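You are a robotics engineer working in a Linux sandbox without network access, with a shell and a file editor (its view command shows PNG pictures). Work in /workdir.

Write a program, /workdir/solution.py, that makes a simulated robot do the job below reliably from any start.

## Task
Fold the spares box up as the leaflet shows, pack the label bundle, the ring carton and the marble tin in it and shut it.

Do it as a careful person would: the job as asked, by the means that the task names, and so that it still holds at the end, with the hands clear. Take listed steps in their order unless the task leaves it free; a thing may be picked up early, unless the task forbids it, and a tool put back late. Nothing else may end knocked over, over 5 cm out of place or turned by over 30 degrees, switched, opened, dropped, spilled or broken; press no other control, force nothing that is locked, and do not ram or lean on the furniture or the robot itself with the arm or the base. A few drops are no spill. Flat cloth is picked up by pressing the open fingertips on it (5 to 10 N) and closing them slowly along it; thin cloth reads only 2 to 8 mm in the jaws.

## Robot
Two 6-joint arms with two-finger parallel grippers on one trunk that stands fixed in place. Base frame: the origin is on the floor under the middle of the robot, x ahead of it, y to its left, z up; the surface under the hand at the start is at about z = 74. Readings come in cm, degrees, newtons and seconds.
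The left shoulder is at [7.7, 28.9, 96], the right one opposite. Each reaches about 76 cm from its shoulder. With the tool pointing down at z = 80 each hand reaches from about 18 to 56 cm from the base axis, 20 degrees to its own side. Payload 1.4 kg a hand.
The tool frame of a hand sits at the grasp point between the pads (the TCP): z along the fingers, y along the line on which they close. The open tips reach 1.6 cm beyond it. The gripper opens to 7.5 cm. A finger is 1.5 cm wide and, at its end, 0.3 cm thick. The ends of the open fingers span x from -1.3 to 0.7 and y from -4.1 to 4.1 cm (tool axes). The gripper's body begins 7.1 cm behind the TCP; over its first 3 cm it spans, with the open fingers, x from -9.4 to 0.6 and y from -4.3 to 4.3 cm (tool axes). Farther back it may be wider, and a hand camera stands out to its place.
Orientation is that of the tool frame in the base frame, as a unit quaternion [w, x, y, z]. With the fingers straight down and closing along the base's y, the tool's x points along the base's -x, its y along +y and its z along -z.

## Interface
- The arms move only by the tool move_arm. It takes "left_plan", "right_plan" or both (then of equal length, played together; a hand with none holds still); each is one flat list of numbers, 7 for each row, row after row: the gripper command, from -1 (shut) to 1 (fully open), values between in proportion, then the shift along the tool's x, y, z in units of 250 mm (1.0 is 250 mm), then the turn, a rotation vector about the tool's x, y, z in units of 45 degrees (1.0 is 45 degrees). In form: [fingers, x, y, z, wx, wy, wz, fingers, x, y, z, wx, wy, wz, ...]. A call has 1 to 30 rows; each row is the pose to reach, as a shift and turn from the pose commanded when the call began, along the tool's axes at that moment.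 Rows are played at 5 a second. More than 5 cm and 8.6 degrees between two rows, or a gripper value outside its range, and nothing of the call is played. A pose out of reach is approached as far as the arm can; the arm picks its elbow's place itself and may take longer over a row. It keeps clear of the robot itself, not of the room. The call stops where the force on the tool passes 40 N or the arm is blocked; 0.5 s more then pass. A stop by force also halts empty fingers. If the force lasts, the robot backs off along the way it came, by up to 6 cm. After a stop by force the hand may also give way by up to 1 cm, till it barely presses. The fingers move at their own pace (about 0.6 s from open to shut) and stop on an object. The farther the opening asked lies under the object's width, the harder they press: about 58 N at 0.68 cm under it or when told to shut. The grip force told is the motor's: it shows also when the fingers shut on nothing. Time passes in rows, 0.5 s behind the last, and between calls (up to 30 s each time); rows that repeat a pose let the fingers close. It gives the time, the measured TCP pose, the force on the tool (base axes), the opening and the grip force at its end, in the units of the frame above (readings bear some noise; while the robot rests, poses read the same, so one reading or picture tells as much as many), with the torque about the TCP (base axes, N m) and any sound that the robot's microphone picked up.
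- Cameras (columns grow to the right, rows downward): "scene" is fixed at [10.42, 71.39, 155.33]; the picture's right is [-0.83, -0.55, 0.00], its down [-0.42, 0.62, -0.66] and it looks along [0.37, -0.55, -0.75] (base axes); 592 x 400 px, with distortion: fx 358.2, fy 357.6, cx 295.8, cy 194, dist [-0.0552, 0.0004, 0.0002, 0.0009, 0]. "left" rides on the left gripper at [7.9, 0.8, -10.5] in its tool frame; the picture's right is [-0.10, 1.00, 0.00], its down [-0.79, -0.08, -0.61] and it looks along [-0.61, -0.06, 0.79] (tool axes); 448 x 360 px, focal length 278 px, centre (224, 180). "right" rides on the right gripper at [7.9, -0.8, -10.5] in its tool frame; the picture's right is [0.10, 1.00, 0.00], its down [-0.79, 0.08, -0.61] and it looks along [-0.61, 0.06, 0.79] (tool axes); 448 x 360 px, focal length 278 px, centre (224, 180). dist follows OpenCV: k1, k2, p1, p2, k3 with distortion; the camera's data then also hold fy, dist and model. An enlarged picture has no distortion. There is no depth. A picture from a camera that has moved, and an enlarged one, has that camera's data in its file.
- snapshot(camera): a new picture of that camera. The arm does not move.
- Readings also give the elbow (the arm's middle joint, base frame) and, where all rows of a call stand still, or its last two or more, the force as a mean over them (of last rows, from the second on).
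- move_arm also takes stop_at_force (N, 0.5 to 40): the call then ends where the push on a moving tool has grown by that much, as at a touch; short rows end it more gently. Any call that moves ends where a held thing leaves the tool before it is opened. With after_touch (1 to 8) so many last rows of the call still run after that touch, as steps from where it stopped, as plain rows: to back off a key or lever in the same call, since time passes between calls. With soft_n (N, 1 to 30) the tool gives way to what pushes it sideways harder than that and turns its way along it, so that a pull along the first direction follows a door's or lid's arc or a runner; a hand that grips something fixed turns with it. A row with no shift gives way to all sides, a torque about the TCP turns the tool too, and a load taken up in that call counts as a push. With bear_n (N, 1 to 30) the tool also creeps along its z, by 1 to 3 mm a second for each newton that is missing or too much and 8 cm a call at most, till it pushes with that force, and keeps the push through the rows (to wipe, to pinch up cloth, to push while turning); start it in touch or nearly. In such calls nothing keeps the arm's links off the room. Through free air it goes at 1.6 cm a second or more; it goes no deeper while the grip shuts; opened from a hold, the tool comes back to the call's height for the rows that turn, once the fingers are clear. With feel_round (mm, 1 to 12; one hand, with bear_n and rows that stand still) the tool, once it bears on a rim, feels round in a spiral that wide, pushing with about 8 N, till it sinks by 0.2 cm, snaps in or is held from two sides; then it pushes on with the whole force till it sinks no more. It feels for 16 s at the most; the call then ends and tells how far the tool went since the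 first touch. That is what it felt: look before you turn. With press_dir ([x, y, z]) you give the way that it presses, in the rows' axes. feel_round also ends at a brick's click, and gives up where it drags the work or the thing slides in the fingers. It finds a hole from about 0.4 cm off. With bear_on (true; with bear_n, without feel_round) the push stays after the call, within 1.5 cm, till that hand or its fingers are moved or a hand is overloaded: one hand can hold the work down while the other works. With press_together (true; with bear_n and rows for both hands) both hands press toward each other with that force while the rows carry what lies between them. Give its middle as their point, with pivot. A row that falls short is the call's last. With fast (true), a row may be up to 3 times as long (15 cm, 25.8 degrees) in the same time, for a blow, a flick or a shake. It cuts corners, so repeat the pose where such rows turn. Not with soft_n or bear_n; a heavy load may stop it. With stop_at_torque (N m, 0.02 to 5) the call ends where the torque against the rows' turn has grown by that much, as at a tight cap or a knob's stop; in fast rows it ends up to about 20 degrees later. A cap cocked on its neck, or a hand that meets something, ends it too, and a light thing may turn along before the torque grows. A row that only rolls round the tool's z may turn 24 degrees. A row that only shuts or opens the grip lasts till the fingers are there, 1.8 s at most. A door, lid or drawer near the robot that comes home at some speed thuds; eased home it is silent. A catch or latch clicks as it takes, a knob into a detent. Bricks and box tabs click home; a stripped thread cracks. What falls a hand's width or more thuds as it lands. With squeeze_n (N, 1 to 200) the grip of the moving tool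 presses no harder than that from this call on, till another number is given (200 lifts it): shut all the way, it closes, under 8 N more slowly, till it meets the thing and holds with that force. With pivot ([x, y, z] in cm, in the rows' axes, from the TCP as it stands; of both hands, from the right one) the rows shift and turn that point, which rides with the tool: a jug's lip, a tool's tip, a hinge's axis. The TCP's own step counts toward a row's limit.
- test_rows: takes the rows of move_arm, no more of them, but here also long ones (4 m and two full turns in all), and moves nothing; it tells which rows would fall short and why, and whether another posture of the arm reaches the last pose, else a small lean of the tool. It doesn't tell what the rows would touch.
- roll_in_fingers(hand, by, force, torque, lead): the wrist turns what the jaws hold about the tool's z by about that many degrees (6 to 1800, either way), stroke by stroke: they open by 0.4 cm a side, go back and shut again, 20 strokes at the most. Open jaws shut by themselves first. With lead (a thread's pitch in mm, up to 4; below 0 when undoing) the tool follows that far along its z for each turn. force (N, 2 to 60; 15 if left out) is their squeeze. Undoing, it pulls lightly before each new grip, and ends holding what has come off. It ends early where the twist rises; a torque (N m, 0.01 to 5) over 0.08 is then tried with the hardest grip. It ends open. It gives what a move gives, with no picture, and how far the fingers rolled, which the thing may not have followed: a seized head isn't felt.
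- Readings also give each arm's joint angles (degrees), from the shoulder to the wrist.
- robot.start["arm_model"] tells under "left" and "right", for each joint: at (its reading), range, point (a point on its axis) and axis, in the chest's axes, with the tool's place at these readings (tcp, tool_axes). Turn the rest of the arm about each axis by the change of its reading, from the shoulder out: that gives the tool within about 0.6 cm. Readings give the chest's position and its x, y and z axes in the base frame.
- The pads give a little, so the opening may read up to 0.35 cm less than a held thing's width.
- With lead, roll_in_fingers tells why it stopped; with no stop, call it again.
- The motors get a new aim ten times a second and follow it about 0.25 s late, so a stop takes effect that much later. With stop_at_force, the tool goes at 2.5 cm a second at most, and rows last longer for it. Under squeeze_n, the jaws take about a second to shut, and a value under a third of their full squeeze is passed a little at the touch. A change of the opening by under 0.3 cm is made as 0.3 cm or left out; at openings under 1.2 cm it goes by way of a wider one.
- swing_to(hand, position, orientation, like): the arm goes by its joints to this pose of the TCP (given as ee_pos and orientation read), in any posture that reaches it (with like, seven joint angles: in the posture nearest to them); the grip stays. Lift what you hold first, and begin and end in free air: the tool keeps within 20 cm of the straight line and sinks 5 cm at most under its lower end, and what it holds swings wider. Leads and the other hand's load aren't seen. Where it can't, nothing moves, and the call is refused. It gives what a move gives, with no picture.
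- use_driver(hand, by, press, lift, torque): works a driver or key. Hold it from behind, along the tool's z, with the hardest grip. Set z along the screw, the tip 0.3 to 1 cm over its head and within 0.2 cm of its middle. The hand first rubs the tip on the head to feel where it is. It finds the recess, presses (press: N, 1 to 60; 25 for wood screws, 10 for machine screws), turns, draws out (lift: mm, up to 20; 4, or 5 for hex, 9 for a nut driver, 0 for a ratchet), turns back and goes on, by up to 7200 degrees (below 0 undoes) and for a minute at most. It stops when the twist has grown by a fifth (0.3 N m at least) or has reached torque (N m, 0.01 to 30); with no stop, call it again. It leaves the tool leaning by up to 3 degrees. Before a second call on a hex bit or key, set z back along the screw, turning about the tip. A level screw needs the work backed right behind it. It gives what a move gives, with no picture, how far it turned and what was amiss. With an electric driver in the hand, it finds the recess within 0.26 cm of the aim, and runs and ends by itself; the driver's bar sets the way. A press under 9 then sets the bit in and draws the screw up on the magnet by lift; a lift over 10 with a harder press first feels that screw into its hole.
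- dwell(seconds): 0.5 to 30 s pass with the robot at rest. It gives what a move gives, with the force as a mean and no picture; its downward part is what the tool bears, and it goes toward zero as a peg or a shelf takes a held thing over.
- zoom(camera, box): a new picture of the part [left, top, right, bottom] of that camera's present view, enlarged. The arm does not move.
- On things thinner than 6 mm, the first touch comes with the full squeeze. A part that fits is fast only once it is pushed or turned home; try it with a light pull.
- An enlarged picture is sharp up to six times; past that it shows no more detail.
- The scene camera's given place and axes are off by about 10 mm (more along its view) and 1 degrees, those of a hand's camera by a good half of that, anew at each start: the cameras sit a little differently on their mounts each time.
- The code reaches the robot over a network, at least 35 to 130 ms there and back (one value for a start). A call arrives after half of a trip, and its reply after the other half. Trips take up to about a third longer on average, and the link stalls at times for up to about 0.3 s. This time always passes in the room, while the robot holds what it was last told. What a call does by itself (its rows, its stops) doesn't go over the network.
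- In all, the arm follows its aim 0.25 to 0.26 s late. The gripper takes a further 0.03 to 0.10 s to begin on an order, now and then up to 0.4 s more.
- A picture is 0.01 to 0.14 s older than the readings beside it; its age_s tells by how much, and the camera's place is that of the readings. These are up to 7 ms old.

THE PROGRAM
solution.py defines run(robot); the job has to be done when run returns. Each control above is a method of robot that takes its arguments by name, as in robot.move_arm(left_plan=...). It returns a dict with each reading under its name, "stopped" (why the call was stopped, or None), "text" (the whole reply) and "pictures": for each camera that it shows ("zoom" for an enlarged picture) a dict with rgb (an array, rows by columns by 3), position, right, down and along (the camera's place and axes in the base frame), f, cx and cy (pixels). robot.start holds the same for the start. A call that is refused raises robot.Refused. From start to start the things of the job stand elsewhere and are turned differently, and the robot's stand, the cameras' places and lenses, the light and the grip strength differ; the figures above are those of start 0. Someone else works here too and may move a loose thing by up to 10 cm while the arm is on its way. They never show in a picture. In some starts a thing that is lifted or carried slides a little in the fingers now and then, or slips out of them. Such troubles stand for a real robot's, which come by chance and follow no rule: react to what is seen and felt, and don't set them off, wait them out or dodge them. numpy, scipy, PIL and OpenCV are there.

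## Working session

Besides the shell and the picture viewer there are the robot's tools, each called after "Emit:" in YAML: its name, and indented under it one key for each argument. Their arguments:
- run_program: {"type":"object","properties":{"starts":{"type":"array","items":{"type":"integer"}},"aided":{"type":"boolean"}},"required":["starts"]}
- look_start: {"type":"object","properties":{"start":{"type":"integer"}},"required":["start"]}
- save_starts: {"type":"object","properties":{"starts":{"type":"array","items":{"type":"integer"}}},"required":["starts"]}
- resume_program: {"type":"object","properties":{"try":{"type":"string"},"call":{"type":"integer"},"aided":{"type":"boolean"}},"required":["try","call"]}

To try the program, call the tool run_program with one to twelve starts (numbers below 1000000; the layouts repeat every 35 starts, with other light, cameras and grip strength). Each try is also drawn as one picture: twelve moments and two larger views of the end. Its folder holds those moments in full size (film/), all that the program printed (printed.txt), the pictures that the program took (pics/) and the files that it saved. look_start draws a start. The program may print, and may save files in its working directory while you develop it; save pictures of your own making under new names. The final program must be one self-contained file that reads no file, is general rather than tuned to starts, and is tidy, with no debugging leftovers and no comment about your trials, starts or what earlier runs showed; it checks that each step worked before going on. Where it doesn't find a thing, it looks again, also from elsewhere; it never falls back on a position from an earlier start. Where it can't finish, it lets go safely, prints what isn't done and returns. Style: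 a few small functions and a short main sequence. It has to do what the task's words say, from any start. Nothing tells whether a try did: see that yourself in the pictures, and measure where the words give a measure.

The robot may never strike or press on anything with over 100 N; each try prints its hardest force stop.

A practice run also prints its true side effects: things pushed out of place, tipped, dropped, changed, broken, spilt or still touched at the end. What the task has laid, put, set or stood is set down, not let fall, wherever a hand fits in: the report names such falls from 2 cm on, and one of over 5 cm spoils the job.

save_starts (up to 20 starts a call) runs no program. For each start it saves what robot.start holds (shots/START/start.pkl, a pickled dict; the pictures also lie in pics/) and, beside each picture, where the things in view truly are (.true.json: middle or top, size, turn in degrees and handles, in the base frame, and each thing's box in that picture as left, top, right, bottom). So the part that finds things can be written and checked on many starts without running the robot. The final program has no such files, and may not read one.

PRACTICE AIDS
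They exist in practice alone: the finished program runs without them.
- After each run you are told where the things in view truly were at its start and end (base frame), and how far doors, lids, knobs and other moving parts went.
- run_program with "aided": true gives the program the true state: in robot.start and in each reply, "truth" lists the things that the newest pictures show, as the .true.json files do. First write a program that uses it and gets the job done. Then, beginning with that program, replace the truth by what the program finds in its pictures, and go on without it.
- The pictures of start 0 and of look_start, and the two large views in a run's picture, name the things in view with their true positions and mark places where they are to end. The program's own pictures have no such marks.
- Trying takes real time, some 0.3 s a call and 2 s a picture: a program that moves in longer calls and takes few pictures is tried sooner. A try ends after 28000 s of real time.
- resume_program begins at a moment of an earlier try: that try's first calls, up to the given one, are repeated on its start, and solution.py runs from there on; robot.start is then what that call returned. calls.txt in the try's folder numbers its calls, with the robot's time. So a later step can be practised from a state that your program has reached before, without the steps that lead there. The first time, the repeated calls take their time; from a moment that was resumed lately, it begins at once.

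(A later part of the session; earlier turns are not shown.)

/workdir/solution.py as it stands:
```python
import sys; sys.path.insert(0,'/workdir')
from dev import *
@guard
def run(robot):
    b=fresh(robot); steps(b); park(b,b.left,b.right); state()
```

```bash
cd /workdir && grep -n "find\|target" runs/126_start8/log.txt | head -8;  awk '/CK fold_lid/{f=1} f' runs/126_start8/log.txt | cut -c1-170 | sed -n 1,70p
```

```text
1:  find marbl 32.5,-7.1,60.0 true 32.8,-7.3,75.0,46.0,0.0
2:  target 32.5,-12.1
3:  find marbl 32.8,-6.9,45.0 true 32.8,-7.3,75.0,46.0,0.0
4:  find marbl 32.5,-12.8,45.0 true 32.7,-12.9,75.0,45.0,0.0
5:  find ring  None true 60.0,-9.2,75.0,91.0,0.0
6:  find ring  59.7,-8.8,92.2 true 60.0,-9.2,75.0,91.0,0.0
7:  target 56.7,-12.8
8:  find ring  60.3,-8.8,92.4 true 60.0,-9.2,75.0,91.0,0.0
CK fold_lid 371
372 place_in_ r -3.0,-2.1,10.5 e0.0,-0.1,-0.5 F-4,-4,-0 w7.5 
  find label None true 48.1,-13.8,74.9,107.0,0.0
375 look_for r -8.5,-17.8,21.8 e0.9,0.4,-0.2 F2,2,1 w7.5 
  find label 48.2,-13.7,107.6 true 48.1,-13.8,74.9,107.0,0.0
377 look_clos r 11.5,-21.4,10.0 e-0.3,-0.2,-0.5 F-4,-1,-1 w7.5 
  find label 48.4,-13.8,106.9 true 48.1,-13.8,74.9,107.0,0.0
379 pick r 10.3,-18.7,-0.2 e-0.8,-0.0,-0.2 F-1,-1,6 w6.3 
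380 pick r 10.4,-18.7,-0.2 e-0.7,-0.1,-0.2 F-1,-0,4 w6.3 
381 grip r 11.3,-18.7,-0.1 e0.2,-0.1,-0.1 F-2,-0,-1 w3.9 
382 grip r 10.8,-18.7,-0.1 e-0.3,-0.1,-0.1 F-1,0,-1 w3.7 
383 put r -0.4,4.0,7.0 e-0.4,-0.2,-0.5 F-3,-4,-1 w3.7 
384 put r -0.4,3.8,0.5 e-0.4,-0.4,0.3 F-1,-0,8 w3.7 
385 put r 0.3,4.3,9.4 e0.3,0.1,0.1 F0,-1,-1 w5.0 [37.2,4.3 -2] 
388 survey m574 37.5,4.4,-1.0
389 place_in_ r -3.0,-2.2,10.6 e-0.0,-0.2,-0.4 F-3,-3,-1 w7.5 
  find label 38.1,9.3,177.9 true 38.1,8.4,75.2,-2.0,0.0
391 place_in_ r -3.2,-2.1,10.9 e-0.2,-0.1,-0.1 F1,2,-0 w7.5 
  find ring  57.7,-14.8,90.0 true 58.0,-15.8,75.0,89.0,0.0
394 look_for r -8.2,-17.1,21.7 e0.9,0.5,-0.3 F3,2,1 w7.5 
  find ring  None true 58.0,-15.8,75.0,89.0,0.0
396 look_for r 6.7,-15.3,19.6 e-0.1,-0.0,-0.4 F-4,-2,-2 w7.5 
  find ring  57.7,-15.2,84.0 true 58.0,-15.8,75.0,89.0,0.0
398 look_clos r 19.5,-22.2,9.0 e-0.8,-0.3,-1.5 F-2,0,-0 w7.5 
  find ring  57.5,-16.8,90.0 true 58.0,-15.8,75.0,89.0,0.0
400 pick r 20.2,-21.0,-0.4 e-0.2,-0.1,-0.4 F-5,-1,6 w7.2 
401 pick r 20.2,-21.0,-0.3 e-0.2,-0.1,-0.3 F-8,-2,0 w7.2 
402 grip r 20.1,-20.9,-0.2 e-0.3,-0.1,-0.2 F-4,-1,1 w4.8 
403 grip r 20.6,-20.8,0.2 e0.3,0.0,0.2 F0,-1,0 w2.1 
404 grip r 20.6,-20.8,0.3 e0.3,0.0,0.3 F8,1,2 w2.1 
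405 release r 20.5,-20.9,-0.0 e-0.2,-0.0,-0.3 F6,0,-1 w4.6 
406 let_go l -7.6,34.3,16.5 e-0.2,-0.0,-0.2 F-1,0,2 w7.5 r 6.3,-21.2,11.8 e-0.6,-0.1,-0.2 F2,1,0 w4.6 
NOTE broken off
409 survey m561 37.5,4.4,-1.0
410 place_in_ r -3.2,-2.1,10.7 e-0.2,-0.1,-0.3 F-2,-4,0 w7.5 
  find ring  59.0,-14.7,113.1 true 57.5,-14.7,76.3,90.0,90.0
413 look_for r -8.3,-17.0,21.8 e0.9,0.6,-0.2 F3,2,1 w7.5 
  find ring  None true 57.5,-14.7,76.3,90.0,90.0
415 look_for r 6.8,-15.2,19.7 e0.0,0.0,-0.3 F-5,-1,-1 w7.5 
  find ring  58.4,-14.1,88.2 true 57.5,-14.7,76.3,90.0,90.0
  target 55.4,-14.1
417 look_clos r 19.7,-18.4,10.4 e-0.3,0.1,-0.5 F-5,-2,-1 w7.5 
  find ring  None true 57.5,-14.7,76.3,90.0,90.0
419 let_go l -7.5,34.3,16.6 e-0.2,-0.1,-0.2 F0,-0,1 w7.5 r 6.9,-18.7,12.0 e-0.2,-0.1,-0.0 F3,2,0 w7.5 
NOTE broken off
422 survey m604 37.5,4.4,-1.0
423 place_in_ r -3.0,-2.2,10.6 e-0.0,-0.2,-0.4 F-4,-4,-2 w7.5 
  find ring  59.1,-14.3,111.2 true 57.5,-14.7,76.3,90.0,90.0
426 look_for r -8.3,-17.1,21.8 e0.8,0.5,-0.2 F3,1,1 w7.5 
  find ring  None true 57.5,-14.7,76.3,90.0,90.0
428 look_for r 6.9,-15.2,19.5 e0.1,0.1,-0.5 F-5,-1,-2 w7.5 
  find ring  58.4,-14.1,87.2 true 57.5,-14.7,76.3,90.0,90.0
  target 55.4,-14.1
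430 look_clos r 19.8,-18.4,10.5 e-0.2,0.1,-0.4 F-6,-3,0 w7.5 
  find ring  None true 57.5,-14.7,76.3,90.0,90.0
432 let_go l -7.3,34.4,16.6 e-0.2,-0.0,-0.2 F-0,-0,1 w7.5 r 6.6,-18.5,12.0 e-0.5,0.1,-0.0 F3,1,0 w7.5 
NOTE broken off
435 survey m579 37.5,4.4,-1.0
436 place_in_ r -3.0,-2.1,10.6 e0.0,-0.1,-0.4 F-3,-4,-1 w7.5 
  find ring  59.3,-14.1,-8.6 true 57.5,-14.7,76.3,90.0,90.0
439 look_for r -8.1,-17.0,21.7 e1.0,0.5,-0.3 F3,2,3 w7.5 
  find ring  None true 57.5,-14.7,76.3,90.0,90.0
441 look_for r 6.8,-15.4,19.6 e-0.0,-0.1,-0.4 F-5,-2,-1 w7.5 
  find ring  58.4,-14.1,89.0 true 57.5,-14.7,76.3,90.0,90.0
  target 55.4,-14.1
443 look_clos r 19.7,-18.4,10.3 e-0.4,0.1,-0.6 F-7,-2,-1 w7.5 
  find ring  None true 57.5,-14.7,76.3,90.0,90.0
445 let_go l -7.5,34.4,16.6 e-0.2,-0.0,-0.1 F0,-0,0 w7.5 r 6.8,-18.6,12.0 e-0.3,0.1,-0.0 F3,2,-0 w7.5 
NOTE broken off
448 survey m584 37.5,4.4,-1.0
```

```bash
cd /workdir && for s in 1 3 5 11 12 15; do echo == $s; awk '/CK fold_lid/{f=1} /CK pack_things/{f=0} f' runs/126_start$s/log.txt | grep -v "place_in_\|look_for\|None true\|survey" | cut -c1-110 | awk '/look_clos/{g=1} /put/{g=0} g' | grep -v look_clos; done
```

```text
== 1
  find label 39.4,-20.5,72.9 true 40.5,-20.3,74.9,73.0,0.0
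383 pick r -0.2,-25.5,-0.1 e-0.8,-0.4,-0.1 F-3,-1,8 w6.3 
384 pick r -0.1,-25.5,-0.1 e-0.7,-0.3,-0.1 F-6,-1,4 w6.3 
385 grip r 0.9,-25.0,-0.0 e0.3,0.2,-0.0 F-2,-0,0 w3.7 
  find ring  54.8,-11.5,108.6 true 55.9,-10.7,75.0,105.0,0.0
403 pick r 16.1,-16.0,1.6 e-0.2,0.0,1.6 F0,-1,11 w7.2 
404 let_go l -7.2,34.7,16.6 e-0.3,-0.0,-0.2 F-1,-0,1 w7.5 r 4.8,-16.7,11.9 e-0.5,-0.1,-0.1 F4,2,1 w7.2 
NOTE broken off
  find ring  56.1,-10.1,111.4 true 57.3,-9.7,75.0,110.0,0.0
  target 53.1,-10.1
  find ring  56.4,-10.0,111.4 true 57.3,-9.7,75.0,110.0,0.0
417 slide r 18.0,-14.7,1.6 e-0.8,-0.4,-0.5 F3,3,11 w0.0 
418 slide r 15.4,-14.4,1.5 e-0.2,-0.1,-0.0 F-3,-3,6 w0.0 
419 slide r 15.5,-14.2,9.5 e0.1,0.2,0.0 F-6,-3,-1 w0.0 
  find ring  54.0,-10.2,110.2 true 55.1,-9.9,75.0,110.0,0.0
  find ring  54.1,-10.5,110.0 true 55.1,-9.9,75.0,110.0,0.0
426 pick r 14.9,-15.1,-0.3 e-0.7,-0.1,-0.3 F-2,-1,8 w7.2 
427 pick r 15.2,-15.0,-0.2 e-0.4,-0.0,-0.2 F-6,-2,1 w7.2 
428 grip r 15.7,-15.1,-0.2 e0.1,-0.0,-0.2 F5,2,5 w4.5 
  find marbl 30.2,-22.8,15.0 true 31.5,-22.4,75.0,92.0,0.0
444 pick r -9.5,-27.0,-0.0 e-0.9,-0.1,-0.0 F-2,-1,10 w7.5 
445 pick r -9.5,-27.0,0.0 e-0.9,-0.1,0.0 F-5,-0,7 w7.5 
446 grip r -8.7,-27.0,-0.1 e-0.1,-0.1,-0.1 F-2,-1,5 w5.4 
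== 3
  find label 48.8,-14.5,-3.0 true 48.8,-14.5,74.9,178.0,0.0
432 pick r 10.3,-19.4,-0.2 e-0.9,-0.1,-0.2 F-1,1,7 w6.3 
433 pick r 10.5,-19.4,-0.1 e-0.7,-0.2,-0.1 F-4,-2,2 w6.3 
434 grip r 11.3,-19.3,-0.1 e0.2,-0.0,-0.1 F-4,-1,2 w3.9 
435 grip r 11.3,-19.2,-0.1 e0.1,0.0,-0.1 F0,1,-0 w3.7 
  find ring  44.5,-8.4,91.6 true 44.4,-8.3,75.0,-89.0,0.0
451 slide r 6.9,-12.3,1.7 e-0.8,-0.1,-0.4 F1,2,8 w0.0 
452 slide r 6.8,-15.9,1.8 e-0.4,-0.7,0.1 F2,4,5 w0.0 
453 slide r 7.1,-15.8,9.8 e0.2,0.1,0.1 F0,0,-2 w0.0 
  find ring  43.9,-11.8,91.5 true 44.2,-11.7,75.0,-90.0,0.0
  find ring  44.4,-12.0,91.4 true 44.2,-11.7,75.0,-90.0,0.0
458 pick r 6.0,-16.6,-0.1 e-0.8,-0.3,-0.1 F-1,-1,8 w7.2 
459 pick r 6.1,-16.6,-0.1 e-0.7,-0.3,-0.1 F-5,-2,6 w7.2 
460 grip r 6.7,-16.5,-0.1 e-0.1,-0.2,-0.1 F-4,-2,3 w4.8 
461 grip r 7.1,-16.2,0.1 e0.3,0.1,0.1 F-2,-1,0 w4.5 
  find marbl 25.0,-12.6,15.0 true 24.8,-12.3,75.0,-108.0,0.0
477 pick r -13.3,-17.7,0.1 e-0.7,-0.8,0.1 F-3,-2,13 w7.5 
478 pick r -13.2,-17.7,0.1 e-0.7,-0.7,0.1 F-4,-4,13 w7.5 
479 grip r -12.7,-17.1,0.1 e-0.1,-0.1,0.1 F-2,-3,4 w5.4 
== 5
  find label 57.1,-8.3,152.1 true 56.8,-8.0,74.9,-28.0,0.0
375 pick r 18.9,-12.4,-0.2 e-0.9,-0.4,-0.2 F-4,-0,7 w6.2 
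376 pick r 18.9,-12.3,-0.1 e-0.9,-0.4,-0.1 F4,3,4 w6.2 
377 grip r 19.9,-12.1,-0.2 e0.1,-0.1,-0.2 F-3,-2,1 w3.7 
  find ring  48.1,-16.8,27.2 true 48.9,-16.1,75.0,-152.0,0.0
393 pick r 10.1,-21.0,-0.2 e-0.9,-0.4,-0.2 F-1,-1,5 w7.2 
394 pick r 10.1,-21.1,-0.2 e-0.8,-0.5,-0.2 F-6,-1,4 w7.2 
395 grip r 10.9,-20.5,-0.1 e0.0,0.1,-0.1 F-3,-2,1 w4.5 
  find marbl 35.6,-12.7,120.0 true 36.2,-11.9,75.0,-176.0,0.0
411 pick r -2.4,-17.5,-0.1 e-0.5,-0.7,-0.1 F-2,-2,10 w7.5 
412 pick r -2.3,-17.5,-0.0 e-0.5,-0.7,-0.0 F-5,-4,6 w7.5 
413 grip r -1.7,-17.0,-0.0 e0.1,-0.2,-0.0 F-3,-2,3 w5.4 
== 11
  find label 54.7,-16.5,39.7 true 55.9,-14.9,74.9,42.0,0.0
410 pick r 15.6,-22.8,-0.1 e-0.7,-0.4,-0.1 F-1,-0,6 w6.2 
411 pick r 15.6,-22.7,-0.1 e-0.7,-0.4,-0.1 F-6,-2,4 w6.2 
412 grip r 16.3,-22.5,-0.1 e0.0,-0.2,-0.1 F-2,-2,3 w3.9 
413 grip r 16.3,-22.5,-0.0 e0.0,-0.1,-0.0 F-4,-1,1 w3.7 
  find ring  31.7,-13.9,170.4 true 33.6,-12.7,75.0,-9.0,0.0
429 pick r -7.1,-19.2,0.0 e-0.9,-0.5,0.0 F-1,-1,9 w7.2 
430 pick r -7.1,-19.2,0.0 e-0.9,-0.5,0.0 F-4,-3,5 w7.2 
431 grip r -5.9,-18.6,0.1 e0.3,0.1,0.1 F-2,-1,1 w4.8 
432 grip r -6.0,-18.6,0.1 e0.2,0.1,0.1 F-1,-1,1 w4.5 
  find marbl 47.0,-12.3,60.0 true 48.2,-10.7,75.0,-172.0,0.0
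448 pick r 8.5,-17.1,-0.0 e-0.6,-0.3,-0.0 F0,-0,9 w7.5 
449 pick r 8.5,-17.1,0.0 e-0.6,-0.3,0.0 F-2,-1,7 w7.5 
450 grip r 9.1,-16.9,-0.1 e0.0,-0.1,-0.1 F-2,-2,4 w5.4 
== 12
  find label 49.2,-16.1,130.4 true 49.8,-15.4,74.9,-49.0,0.0
334 pick r 10.8,-22.6,-0.1 e-0.7,0.0,-0.1 F-2,-2,8 w6.3 
335 pick r 10.9,-22.6,-0.1 e-0.6,-0.0,-0.1 F-4,0,6 w6.3 
336 grip r 11.5,-22.6,-0.1 e-0.0,-0.0,-0.1 F-3,-1,3 w3.7 
  find ring  25.4,-30.6,68.6 true 26.5,-29.8,75.0,70.0,0.0
352 pick r -13.0,-36.3,-0.0 e-1.0,-0.0,-0.0 F-2,-1,11 w7.2 
353 pick r -12.9,-36.3,-0.0 e-0.9,-0.0,-0.0 F-6,1,7 w7.2 
354 grip r -11.6,-36.3,0.0 e0.3,0.0,0.0 F-1,-1,1 w4.8 
355 grip r -12.2,-36.3,-0.1 e-0.2,0.0,-0.1 F2,1,-2 w1.8 
356 grip r -12.4,-36.3,-0.1 e-0.4,0.0,-0.1 F1,-0,-2 w0.0 
357 let_go l -8.1,33.3,16.6 e-0.2,-0.0,-0.2 F0,0,1 w7.5 r -7.2,-36.3,11.8 e-0.0,-0.2,-0.2 F-1,-1,0 w0.0 
NOTE broken off
  find ring  24.9,-23.2,70.8 true 25.4,-22.8,75.0,69.0,0.0
  find ring  24.4,-23.6,68.4 true 25.4,-22.8,75.0,69.0,0.0
368 pick r -14.2,-29.6,-0.0 e-1.1,-0.3,-0.0 F-4,-1,16 w7.2 
369 pick r -14.1,-29.6,-0.0 e-1.1,-0.3,-0.0 F-5,-2,13 w7.2 
370 grip r -12.9,-29.1,-0.1 e0.2,0.2,-0.1 F-1,-1,0 w4.5 
  find marbl 32.5,-20.3,7.5 true 33.3,-19.5,75.0,25.0,0.0
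386 pick r -5.8,-26.0,-0.0 e-0.8,-0.3,-0.0 F-1,-1,10 w7.5 
387 pick r -5.8,-26.1,-0.0 e-0.8,-0.3,-0.0 F-4,-2,7 w7.5 
388 grip r -5.2,-25.9,-0.1 e-0.1,-0.1,-0.1 F-3,-0,3 w5.4 
== 15
  find label 61.0,-20.2,-1.7 true 61.6,-19.5,74.9,-1.0,0.0
413 pick r 21.6,-24.3,-0.3 e-0.9,-0.0,-0.3 F3,2,9 w6.3 
414 pick r 22.0,-24.3,-0.2 e-0.5,0.0,-0.2 F-8,-1,1 w6.3 
415 grip r 22.5,-24.3,-0.1 e-0.0,0.0,-0.1 F2,1,-0 w3.7 
  find ring  42.6,-22.5,43.9 true 43.7,-21.8,75.0,45.0,0.0
435 pick r 3.7,-26.4,-0.1 e-0.9,-0.3,-0.1 F-3,0,8 w7.2 
436 pick r 3.9,-26.2,-0.1 e-0.7,-0.2,-0.1 F-4,-2,2 w7.2 
437 grip r 4.8,-25.9,-0.0 e0.2,0.2,-0.0 F-1,-1,1 w4.5 
  find marbl 27.5,-22.0,150.0 true 28.4,-21.4,75.0,-86.0,0.0
453 pick r -11.9,-25.8,0.1 e-1.0,-0.3,0.1 F-2,-1,12 w7.5 
454 pick r -11.9,-25.7,0.1 e-0.9,-0.2,0.1 F-7,-1,9 w7.5 
455 grip r -10.9,-25.5,-0.0 e-0.0,-0.0,-0.0 F-3,0,4 w5.4 
```

```bash
cd /workdir && cat pries.py; python3 pries.py '126_*' | cut -c1-200 | head -80; ls; cat mock.py | head -60
```

```text
import sys,glob,re
for f in sorted(glob.glob('/workdir/runs/%s/log.txt'%sys.argv[1])):
    out=[]; cur=None
    for l in open(f):
        w=l.split()
        if l.startswith('CK'): out.append('|')
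        if len(w)<5 or not w[0].isdigit(): continue
        if w[1]=='meet_edge' and (cur is None or cur[1]): cur=[w[2]+('%+.1f'%(float(w[4][1:].split(',')[2])) if 0 else ''),[],float(w[3].split(',')[2])]; out.append(cur)
        if w[1]=='pry' and cur is not None:
            m=re.search(r'\b(ls|rs|llw|rlw|lf)=(-?\d+)',l); cur[1].append(m.group(2) if m else '.')
        if w[1]=='arch_rim' and cur is not None and not cur[1]: m=re.findall(r'\b(?:wt|iw|fw)=-?\d+',l); cur[1].append('arch:'+','.join(m))
        if w[1]=='survey': cur=None
    print(f.split('/')[3][4:],*[o if o=='|' else '%s%.1f(%s)'%(o[0],o[2],' '.join(o[1])) for o in out])
start1 | r0.5(8 16 10 .) r0.5(27 38 80 66) l0.2(10 22 36) | | r0.1(arch:wt=28) | l0.3(12 21 12 .) l0.3(28 39 55) | | |
start10 | r0.6(10 0 .) r0.6(. .) r0.6(. .) r0.6(11 0 .) r0.6(. .) r0.6(. .) r0.6(11 0 .) r0.5(. .) r0.6(. .) r0.6(9 0 .) r0.5(. .) r0.6(. .) r0.6(11 0 .) r0.6(. .) r0.6(. .)
start11 | r-0.0(11 23 40) l0.2(12 20 39) | | r0.3(arch:iw=15,wt=53) | l0.5(. .) l0.4(. .) l0.5(. .) l0.2(12 25 41) | | |
start12 | r0.8(10 18 9 .) r0.8(27 40 80 66) l0.2(10 21 39) | | r0.3(arch:wt=28,iw=-1) | l0.2(12 25 42) | | |
start13 | r0.7(. .) r0.7(. .) r0.6(. .) r0.7(. .) r0.7(. .) r0.7(. .) r0.7(. .) r0.7(. .) r0.7(. .) r0.7(. .) r0.7(. .) r0.7(. .) r0.7(. .) r0.7(. .) r0.7(. .)
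start14 | r-0.4(6 14 34) l0.3(11 21 36) |
start15 | r-0.1(10 18 80 64) r-0.1(52 54 81 73) r-0.1(47 49 83 74) l0.3(11 23 43) | | r0.3(arch:wt=27) | l0.3(11 23 10 .) l0.3(25 35 53) | | |
start3 | r0.5(9 19 8 .) r0.5(23 33 82 68) l0.2(10 23 5 .) | | r0.2(arch:fw=1) r0.2(arch:iw=14,wt=47,fw=16) | l0.5(. .) l0.3(12 25 12 .) l0.3(28 42 74 36) | | |
start5 | r-0.3(12 19 48) l0.1(13 23 40) | | r0.1(arch:iw=15,wt=67) | l0.5(. .) l0.5(. .) l0.5(. .) l0.2(11 22 41) | | |
start7 | r0.7(9) r0.7(10 16 40) l0.3(13 19 36) | | r0.2(arch:iw=15,wt=60) |
start8 | r0.0(14 20 48) l0.2(11 22 42) | | r0.2(arch:wt=25) | l0.5(. .) l0.5(. .) l0.3(10 22 44) |
start9 | r-0.1(10 18 86 68) r-0.1()
__pycache__
brief.sh
build.sh
coll.py
core.py
dev.py
devlib.py
e1.py
e2.py
e3.py
e4.py
e5.py
ed.py
fitk.py
full.py
gaps.py
kin.py
last.sh
lay.py
mock.py
mont.py
my
parts
pics
plan.py
pries.py
rect.py
rect2.py
res.sh
runs
shots
solution.py
start0
t1.py
t10.py
t11.py
t12.py
t13.py
t14.py
t15.py
t16.py
t17.py
t18.py
t19.py
t2.py
t20.py
t21.py
t22.py
t23.py
t24.py
t25.py
t26.py
t27.py
t28.py
t29.py
t3.py
t30.py
t31.py
t32.py
t33.py
t34.py
t35.py
t36.py
t37.py
t38.py
t39.py
t4.py
t40.py
t41.py
t5.py
t6.py
t7.py
t8.py
t9.py
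tmp
vis.py
"""kinematic stand-in for the robot: checks reach, row sizes, hand-hand, hand-chest and hand-table clearance"""
import sys,pickle,json,os,glob,importlib.util,numpy as np
from scipy.spatial.transform import Rotation as Rot
sys.path.insert(0,'/workdir')
from kin import *; import coll
class Refused(Exception): pass
class Mock:
    Refused=Refused
    def __init__(s,n,start=None):
        s.start=start or pickle.load(open(f'/workdir/shots/{n}/start.pkl','rb')); s.pics=pickle.load(open(f'/workdir/shots/{n}/start.pkl','rb'))['pictures']
        T={}
        for f in glob.glob(f'/workdir/shots/{n}/pics/*.true.json'):
            t=json.load(open(f)); T.update({x['name']:x for x in (t if isinstance(t,list) else t['things'])})
        s.start['truth']=list(T.values()); s._n=0; s.P={}; s.w={}
        for h in BASE:
            q=s.start[h+'_orientation']; s.P[h]=(np.array(s.start[h+'_ee_pos']),Rot.from_quat([*q[1:],q[0]]).as_matrix()); s.w[h]=s.start[h+'_gripper_width']
    def reply(s):
        r={k:v for k,v in s.start.items()}; r['text']=''; r['stopped']=None
        for h in BASE:
            q=Rot.from_matrix(s.P[h][1]).as_quat(); r[h+'_ee_pos']=list(s.P[h][0]); r[h+'_orientation']=[q[3],*q[:3]]; r[h+'_gripper_width']=s.w[h]
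        return r
    def move_arm(s,left_plan=None,right_plan=None,**kw):
        s._n+=1; pl={h:np.reshape(v,(-1,7)) for h,v in (('left',left_plan),('right',right_plan)) if v is not None}
        P0=dict(s.P); bad={}
        def note(k,v,*a):
            if k not in bad or v<bad[k][0]: bad[k]=(round(float(v),1),*a)
        n=len(next(iter(pl.values())))
        for i in range(n):
            for h,v in pl.items():
                p0,R0=P0[h]; p=p0+R0@v[i,1:4]*25; R=R0@Rot.from_rotvec(v[i,4:]*np.pi/4).as_matrix()
                if np.linalg.norm(p-s.P[h][0])>5.001 or np.degrees(Rot.from_matrix(s.P[h][1].T@R).magnitude())>8.6: note('STEP '+h,-1,i)
                s.P[h]=(p,R); s.w[h]=(v[i,0]+1)*3.75
                m=margin(h,p,R)
                if m<2: note('limit '+h,m,i,np.round(p,0),None if ik(h,p,R) is None else ik(h,p,R).round())
            if i%2 and i<n-1: continue
            A={h:coll.parts(h,*s.P[h],s.w[h]) for h in BASE}
            d=coll.dist(A['left'],A['right'],bool(os.environ.get('FF')))
            if d[0]<float(os.environ.get("GAP",1.2)): note('hands',d[0],i,*d[1:])
            for h in pl:
                for k,X in A[h].items():
                    if k[0]!='f' or k=='fore':
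                        if X[:,2].min()<75.5 and not os.environ.get("FF"): note('table '+h,X[:,2].min()-74,i,k)
                    Y=X[(abs(X[:,1])<42)&(X[:,2]>83)&(X[:,2]<93)]
                    if len(Y) and Y[:,0].min()<16.2 and k!='fore': note('chest '+h,Y[:,0].min(),i,k,Y[Y[:,0].argmin()].round())
        for k,v in bad.items(): print('call',s._n,k,*v)
        return s.reply()
    def snapshot(s,camera): s._n+=1; r=s.reply(); r['pictures']={camera:s.pics[camera]}; return r
    def zoom(s,camera,box): return s.snapshot(camera)
    def dwell(s,seconds): s._n+=1; return s.reply()
if __name__=='__main__':
    os.makedirs('/workdir/tmp',exist_ok=True); os.chdir('/workdir/tmp')
    for n in sys.argv[1:]:
        sp=importlib.util.spec_from_file_location('solution','/workdir/solution.py'); m=importlib.util.module_from_spec(sp); sp.loader.exec_module(m)
        r=Mock(int(n)); m.run(r); print('start',n,'calls',r._n)
```

```bash
cd /workdir && for s in 1 3 5 8 11 15; do echo == $s; grep "meet_edge" runs/126_start$s/log.txt | awk '{printf "%s%s(%s) ", $3, $4, substr($5,2)} END{print ""}' | fold -w 4000 | cut -c1-1500; done | sed 's/,[-0-9.]*)/)/g' | cut -c1-1300; cat t41.py | head -40; cat gaps.py
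```

```text
== 1
r-13.1,-2.9,0.5(-0.3,-0.5) r-11.5,-2.8,0.8(1.1,-0.3) r-11.2,-2.8,0.6(0.2,-0.3) r-12.0,-2.9,0.5(-0.3,-0.4) r-11.0,-2.7,0.6(0.5,-0.3) r-10.9,-2.8,0.6(0.1,-0.3) l12.5,3.0,0.2(-0.3,0.0) l11.5,2.7,0.3(-0.5,-0.3) l11.3,2.7,0.2(-0.2,-0.3) r-2.6,-16.8,0.1(-0.6,-0.3) r-2.3,-15.0,0.4(-0.3,1.3) r-2.4,-14.6,0.3(-0.4,0.3) l-3.3,29.8,0.3(-0.3,0.1) l-3.2,29.3,0.3(-0.2,0.0) l-3.2,29.2,0.3(-0.2,-0.1) l-3.5,29.9,0.3(-0.5,-0.1) l-3.3,29.1,0.3(-0.3,-0.3) l-3.3,29.1,0.2(-0.3,-0.1) 
== 3
r-12.3,-3.0,0.5(0.5,-0.5) r-11.4,-3.0,0.6(0.4,-0.5) r-11.2,-3.0,0.6(0.2,-0.5) r-12.0,-2.8,0.5(-0.3,-0.4) r-11.6,-2.9,0.6(-0.1,-0.4) r-11.4,-2.9,0.6(0.2,-0.4) l12.6,3.0,0.2(-0.2,-0.0) l11.6,2.7,0.3(-0.5,-0.3) l11.3,2.8,0.2(-0.3,-0.2) r-2.5,-16.8,0.2(-0.5,-0.3) r-2.4,-15.9,0.4(-0.4,0.4) r-2.3,-14.9,0.5(-0.3,1.0) r-2.4,-16.9,0.2(-0.4,-0.4) r-2.4,-15.3,0.5(-0.4,1.1) r-2.3,-14.9,0.4(-0.3,0.4) l-3.3,29.7,0.5(-0.3,-0.0) l-3.2,29.4,0.6(-0.2,0.1) l-3.2,29.3,0.5(-0.2,0.4) l-3.2,29.3,0.5(-0.2,0.0) l-3.3,30.1,0.3(-0.3,-0.0) l-3.2,29.5,0.3(-0.2,-0.1) l-3.2,29.5,0.3(-0.2,-0.1) l-3.4,30.6,0.3(-0.4,-0.0) l-3.2,29.8,0.4(-0.2,-0.3) l-3.2,29.5,0.3(-0.2,-0.3) 
== 5
r-13.2,-3.3,-0.3(-0.3,-0.9) r-11.5,-2.8,0.2(1.3,-0.2) r-11.2,-2.8,-0.1(0.3,-0.3) l12.8,2.9,0.1(-0.1,-0.1) l11.8,2.7,0.2(-0.4,-0.3) l11.4,2.7,0.2(-0.5,-0.3) r-2.7,-16.8,0.1(-0.7,-0.3) r-2.5,-15.8,0.3(-0.5,0.5) r-2.5,-15.0,0.3(-0.5,0.8) l-3.2,29.6,0.5(-0.2,-0.1) l-3.1,28.5,0.6(-0.1,-0.6) l-3.0,28.1,0.5(-0.0,-0.4) l-3.4,28.9,0.5(-0.4,-0.0) l-3.0,27.5,0.6(-0.0,-0.9) l-3.0,27.2,0.5(-0.0,-0.3) l-3.3,28.4,0.5(-0.3,-0.0) l-3.2,27.9,0.5(-0.2,0.0) l-3.2,27.6,0.4(-0.2,-0.2) l-3.3,29.7,0.2(-0.3,-0.1) l-3.2,29.1,0.2(-0.2,-0.0) l-3.2,29.1,0.2(-0.2,-0.1) 
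== 8
r-13.1,-3.0,0.0(-0.3,-0.6) r-11.6,-2.6,0.0(1.0,-0.1) r-11.4,-2.6,-0.0(0.2,-0.1) l12.5,3.1,0.2(-0.3,0.1) l11.5,2.9,0.3(-0.5,-0.1) l11.3,2.9,0.2(-0.2,-0.1) r-2.6,-17.0,0.2(-0.6,-0.5) r-2.6,-16.0,0.4(-0.6,0.5) r-2.4,-14.8,0.5(-0.4,1.2) l-3.3,29.6,0.5(-0.3,-0.1) l-3.2,29.0,0.6(-0.2,-0.1) l-3.2,28.8,0.5(-0.2,-0.2) l-3.3,29.6,0.5(-0.3,0.0) l-3.3,29.4,0.5(-0.3,0.3) l-3.4,29.3,0.5(-0.4,-0.0) l-3.4,30.5,0.3(-0.4,-0.0) l-3.3,30.0,0.3(-0.3,0.0) l-3.3,29.9,0.3(-0.3,-0.1) 
== 11
r-13.1,-3.1,-0.0(-0.3,-0.6) r-11.3,-2.3,-0.0(1.3,0.2) r-11.1,-2.4,-0.1(0.2,0.1) l12.6,3.0,0.2(-0.2,0.0) l11.8,2.8,0.3(-0.3,-0.2) l11.3,2.8,0.3(-0.5,-0.2) r-2.5,-16.8,0.3(-0.5,-0.3) r-2.1,-15.1,0.6(-0.1,1.3) r-2.2,-14.7,0.4(-0.2,0.3) l-3.4,29.6,0.5(-0.4,-0.1) l-3.2,28.9,0.5(-0.2,-0.2) l-3.2,28.6,0.4(-0.2,-0.3) l-3.3,29.3,0.4(-0.3,-0.1) l-3.2,28.5,0.5(-0.2,-0.3) l-3.2,28.2,0.4(-0.2,-0.2) l-3.3,29.3,0.5(-0.3,-0.1) l-3.3,29.0,0.4(-0.3,0.2) l-3.3,28.9,0.4(-0.3,-0.1) l-3.5,29.6,0.2(-0.5,-0.2) l-3.3,28.9,0.3(-0.3,-0.1) l-3.4,28.9,0.1(-0.4,-0.1) 
== 15
r-13.2,-3.1,-0.1(-0.4,-0.6) r-11.4,-2.3,-0.0(1.4,0.2) r-11.1,-2.3,-0.2(0.2,0.2) r-12.0,-2.8,-0.1(-0.4,-0.4) r-9.0,-2.1,0.2(2.4,0.4) r-8.3,-1.7,-0.2(0.7,0.8) r-10.8,-3.1,-0.1(-0.4,-0.6) r-8.5,-2.4,0.1(1.8,0.1) r-8.3,-2.3,-0.2(0.2,0.2) l12.4,3.1,0.3(-0.4,0.1) l11.5,2.8,0.4(-0.4,-0.2) l11.3,2.8,0.3(-0.2,-0.2) r-2.4,-16.8,0.3(-0.4,-0.3) r-2.2,-14.8,0.5(-0.2,1.4) r-2.3,-14.5,0.4(-0.3,0.3) l-3.4,29.7,0.3(-0.4,-0.1) l-3.2,29.1,0.3(-0.2,-0.0) l-3.2,29.0,0.2(-0.2,-0.1) l-3.4,29.9,0.3(-0.4,0.0) l-3.2,29.0,0.3(-0.2,-0.3) l-3.3,28.9,0.2(-0.3,-0.1) 
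from gaps import *
W=[((-9.9,13.7,0),(-9.3,27.2,4.6))]
def far(hold):
    def f(b):
        lever=Lever(b,b.left,('wing',1),-19.7,4.45,90,4.5,9); b.move(b.left,lever.at(-3,13,step=3,width=3))
        hold_down(b,b.right,*hold); far.gap=walls(b,b.right,W); lever.loosen().fold(174); let_go(b,b.left,b.right,height=11)
    return f
for hold in (((-4,17.5),350,16,0,15,65,(3,1)),((-4,15.5),350,16,0,12,65,(3,1)),((-3,15.5),270,16,0,30,85,(3,1)),((-3,16),290,16,0,30,75,(3,1)),((-2,15.5),270,16,0,35,80,(3,1)),((-2,15.5),250,16,0,32,70,(3,1))):
    for T in ((37.2,3,0),(37.6,5.4,-2)): print(hold,T[1],brief(far(hold),T,{('wing',1):18}),'wall %.1f'%far.gap)
"""per-call clearances (commanded poses, with feedforward) of a step: arm pairs / hand pairs"""
import sys,pickle,numpy as np
sys.path.insert(0,'/workdir')
import core,coll,mock,kin
from core import *
from scipy.spatial import cKDTree
def two(A,B):
    best={0:(15,'',''),1:(15,'','')}
    for k,a in A.items():
        t=cKDTree(a)
        for l,b in B.items():
            arm=int(k in coll.ARM or l in coll.ARM)
            d=t.query(b[::2],distance_upper_bound=best[arm][0]+2.1)[0].min()-2*arm
            if d<best[arm][0]: best[arm]=(d,k,l)
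    return best
def axes(P):
    L=[]
    for h in ('left','right'):
        T,_,p=chain(h,joints_for(h,Frame(P[h][1],P[h][0]))); t=np.linspace(0,1,21)[:,None]; p=np.vstack([p[:5],T(-4.43,0,-10)])
        L.append(np.vstack([p[i]+t*(p[i+1]-p[i]) for i in (1,2,3,4)]))
    D=np.linalg.norm(L[0][:,None]-L[1][None],axis=2); D[63:,63:]+=6; D[42:63,63:]+=2; D[63:,42:63]+=2; i,j=np.unravel_index(D.argmin(),D.shape)
    return D[i,j],'ufwh'[i//21]+'ufwh'[j//21]
def trace(f,box=(37.5,15,0),angles={},every=3,show=True):
    r=mock.Mock(17); b=Bench(r); b.box=on_table(*box); b.angles=dict(angles); out=[]; st={'on':False}
    def move_arm(left_plan=None,right_plan=None,**kw):
        pl={h:np.reshape(v,(-1,7)) for h,v in (('left',left_plan),('right',right_plan)) if v is not None}
        P0=dict(r.P); n=len(next(iter(pl.values()))); g={0:(15,'',''),1:(15,'','')}; lim=99; ax=(99,'')
        for i in range(n):
            for h,v in pl.items():
                p0,R0=P0[h]; r.P[h]=(p0+R0@v[i,1:4]*25,R0@turn(v[i,4:]*45)); r.w[h]=(v[i,0]+1)*3.75
            if st['on'] and (i%every==0 or i==n-1):
                x=two(*[coll.parts(h,*r.P[h],r.w[h]) for h in ('left','right')]); g={k:min(g[k],x[k]) for k in g}
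                ax=min(ax,axes(r.P)); lim=min(lim,*[leeway(h,Frame(r.P[h][1],r.P[h][0])) for h in pl])
        if st['on']:
            fr=sys._getframe(1)
            while fr.f_code.co_name in ('move','work','move_both','come_in','mb'): fr=fr.f_back
            out.append((fr.f_code.co_name[:7],g[1],g[0],lim,ax))
        return r.reply()
    r.move_arm=move_arm
    def take(reply):
        for a in (b.left,b.right):
            j=joints_for(a.side,a.goal.tool); a.joints=j-bent(j,a.flaws); a.width=a.goal.width; a.holding=True
        return reply
    b.take=take
    b.move_both({arm: arm.unwound([look_down(b, arm, y)]) for arm, y in {b.left: 33 if box[1] < 9 else 18, b.right: -14}.items()})
    st['on']=True
    try: f(b)
    except Stuck as e: print('Stuck',e)
    if show: print(' '.join(f"{n}:{a[0]:.1f}{a[1][:1]}{a[2][:1]}/{h[0]:.1f}/{x[0]:.1f}{x[1]}"+(f'!{l:.0f}' if l<3 else '') for n,a,h,l,x in out if a[0]<4 or h[0]<3 or l<3 or x[0]<16))
    return out

def brief(f,box,angles={},every=3):
    o=trace(f,box,angles,every,False)
    a=min(o,key=lambda r:r[1]); h=min(o,key=lambda r:r[2]); x=min(o,key=lambda r:r[4])
    return f"arm {a[1][0]:.1f}{a[0][:4]} hand {h[2][0]:.1f}{h[0][:4]} axis {x[4][0]:.1f}{x[4][1]}{x[0][:4]} lim {min(r[3] for r in o):.0f}"
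def walls(b,arm,extra=()):
    """gap of a hand (goal pose) to the tray's walls"""
    T=b.box.inv@arm.goal.tool; P=np.vstack([v@T.R.T+T.t for v in coll.hand(arm.goal.width).values()])
    B=[((-10.3,-8,0),(-10,7.7,5.5)),((10,-8,0),(10.3,7.7,5.5)),((-10.3,-8,0),(10.3,-7.1,5.6)),((-10.3,7.4,0),(-4.2,8.2,5.5)),((4.2,7.4,0),(10.3,8.2,5.5)),*extra]
    return min(np.linalg.norm(np.maximum(np.maximum(np.array(a)-P,P-np.array(c)),0),axis=1).min() for a,c in B)
```

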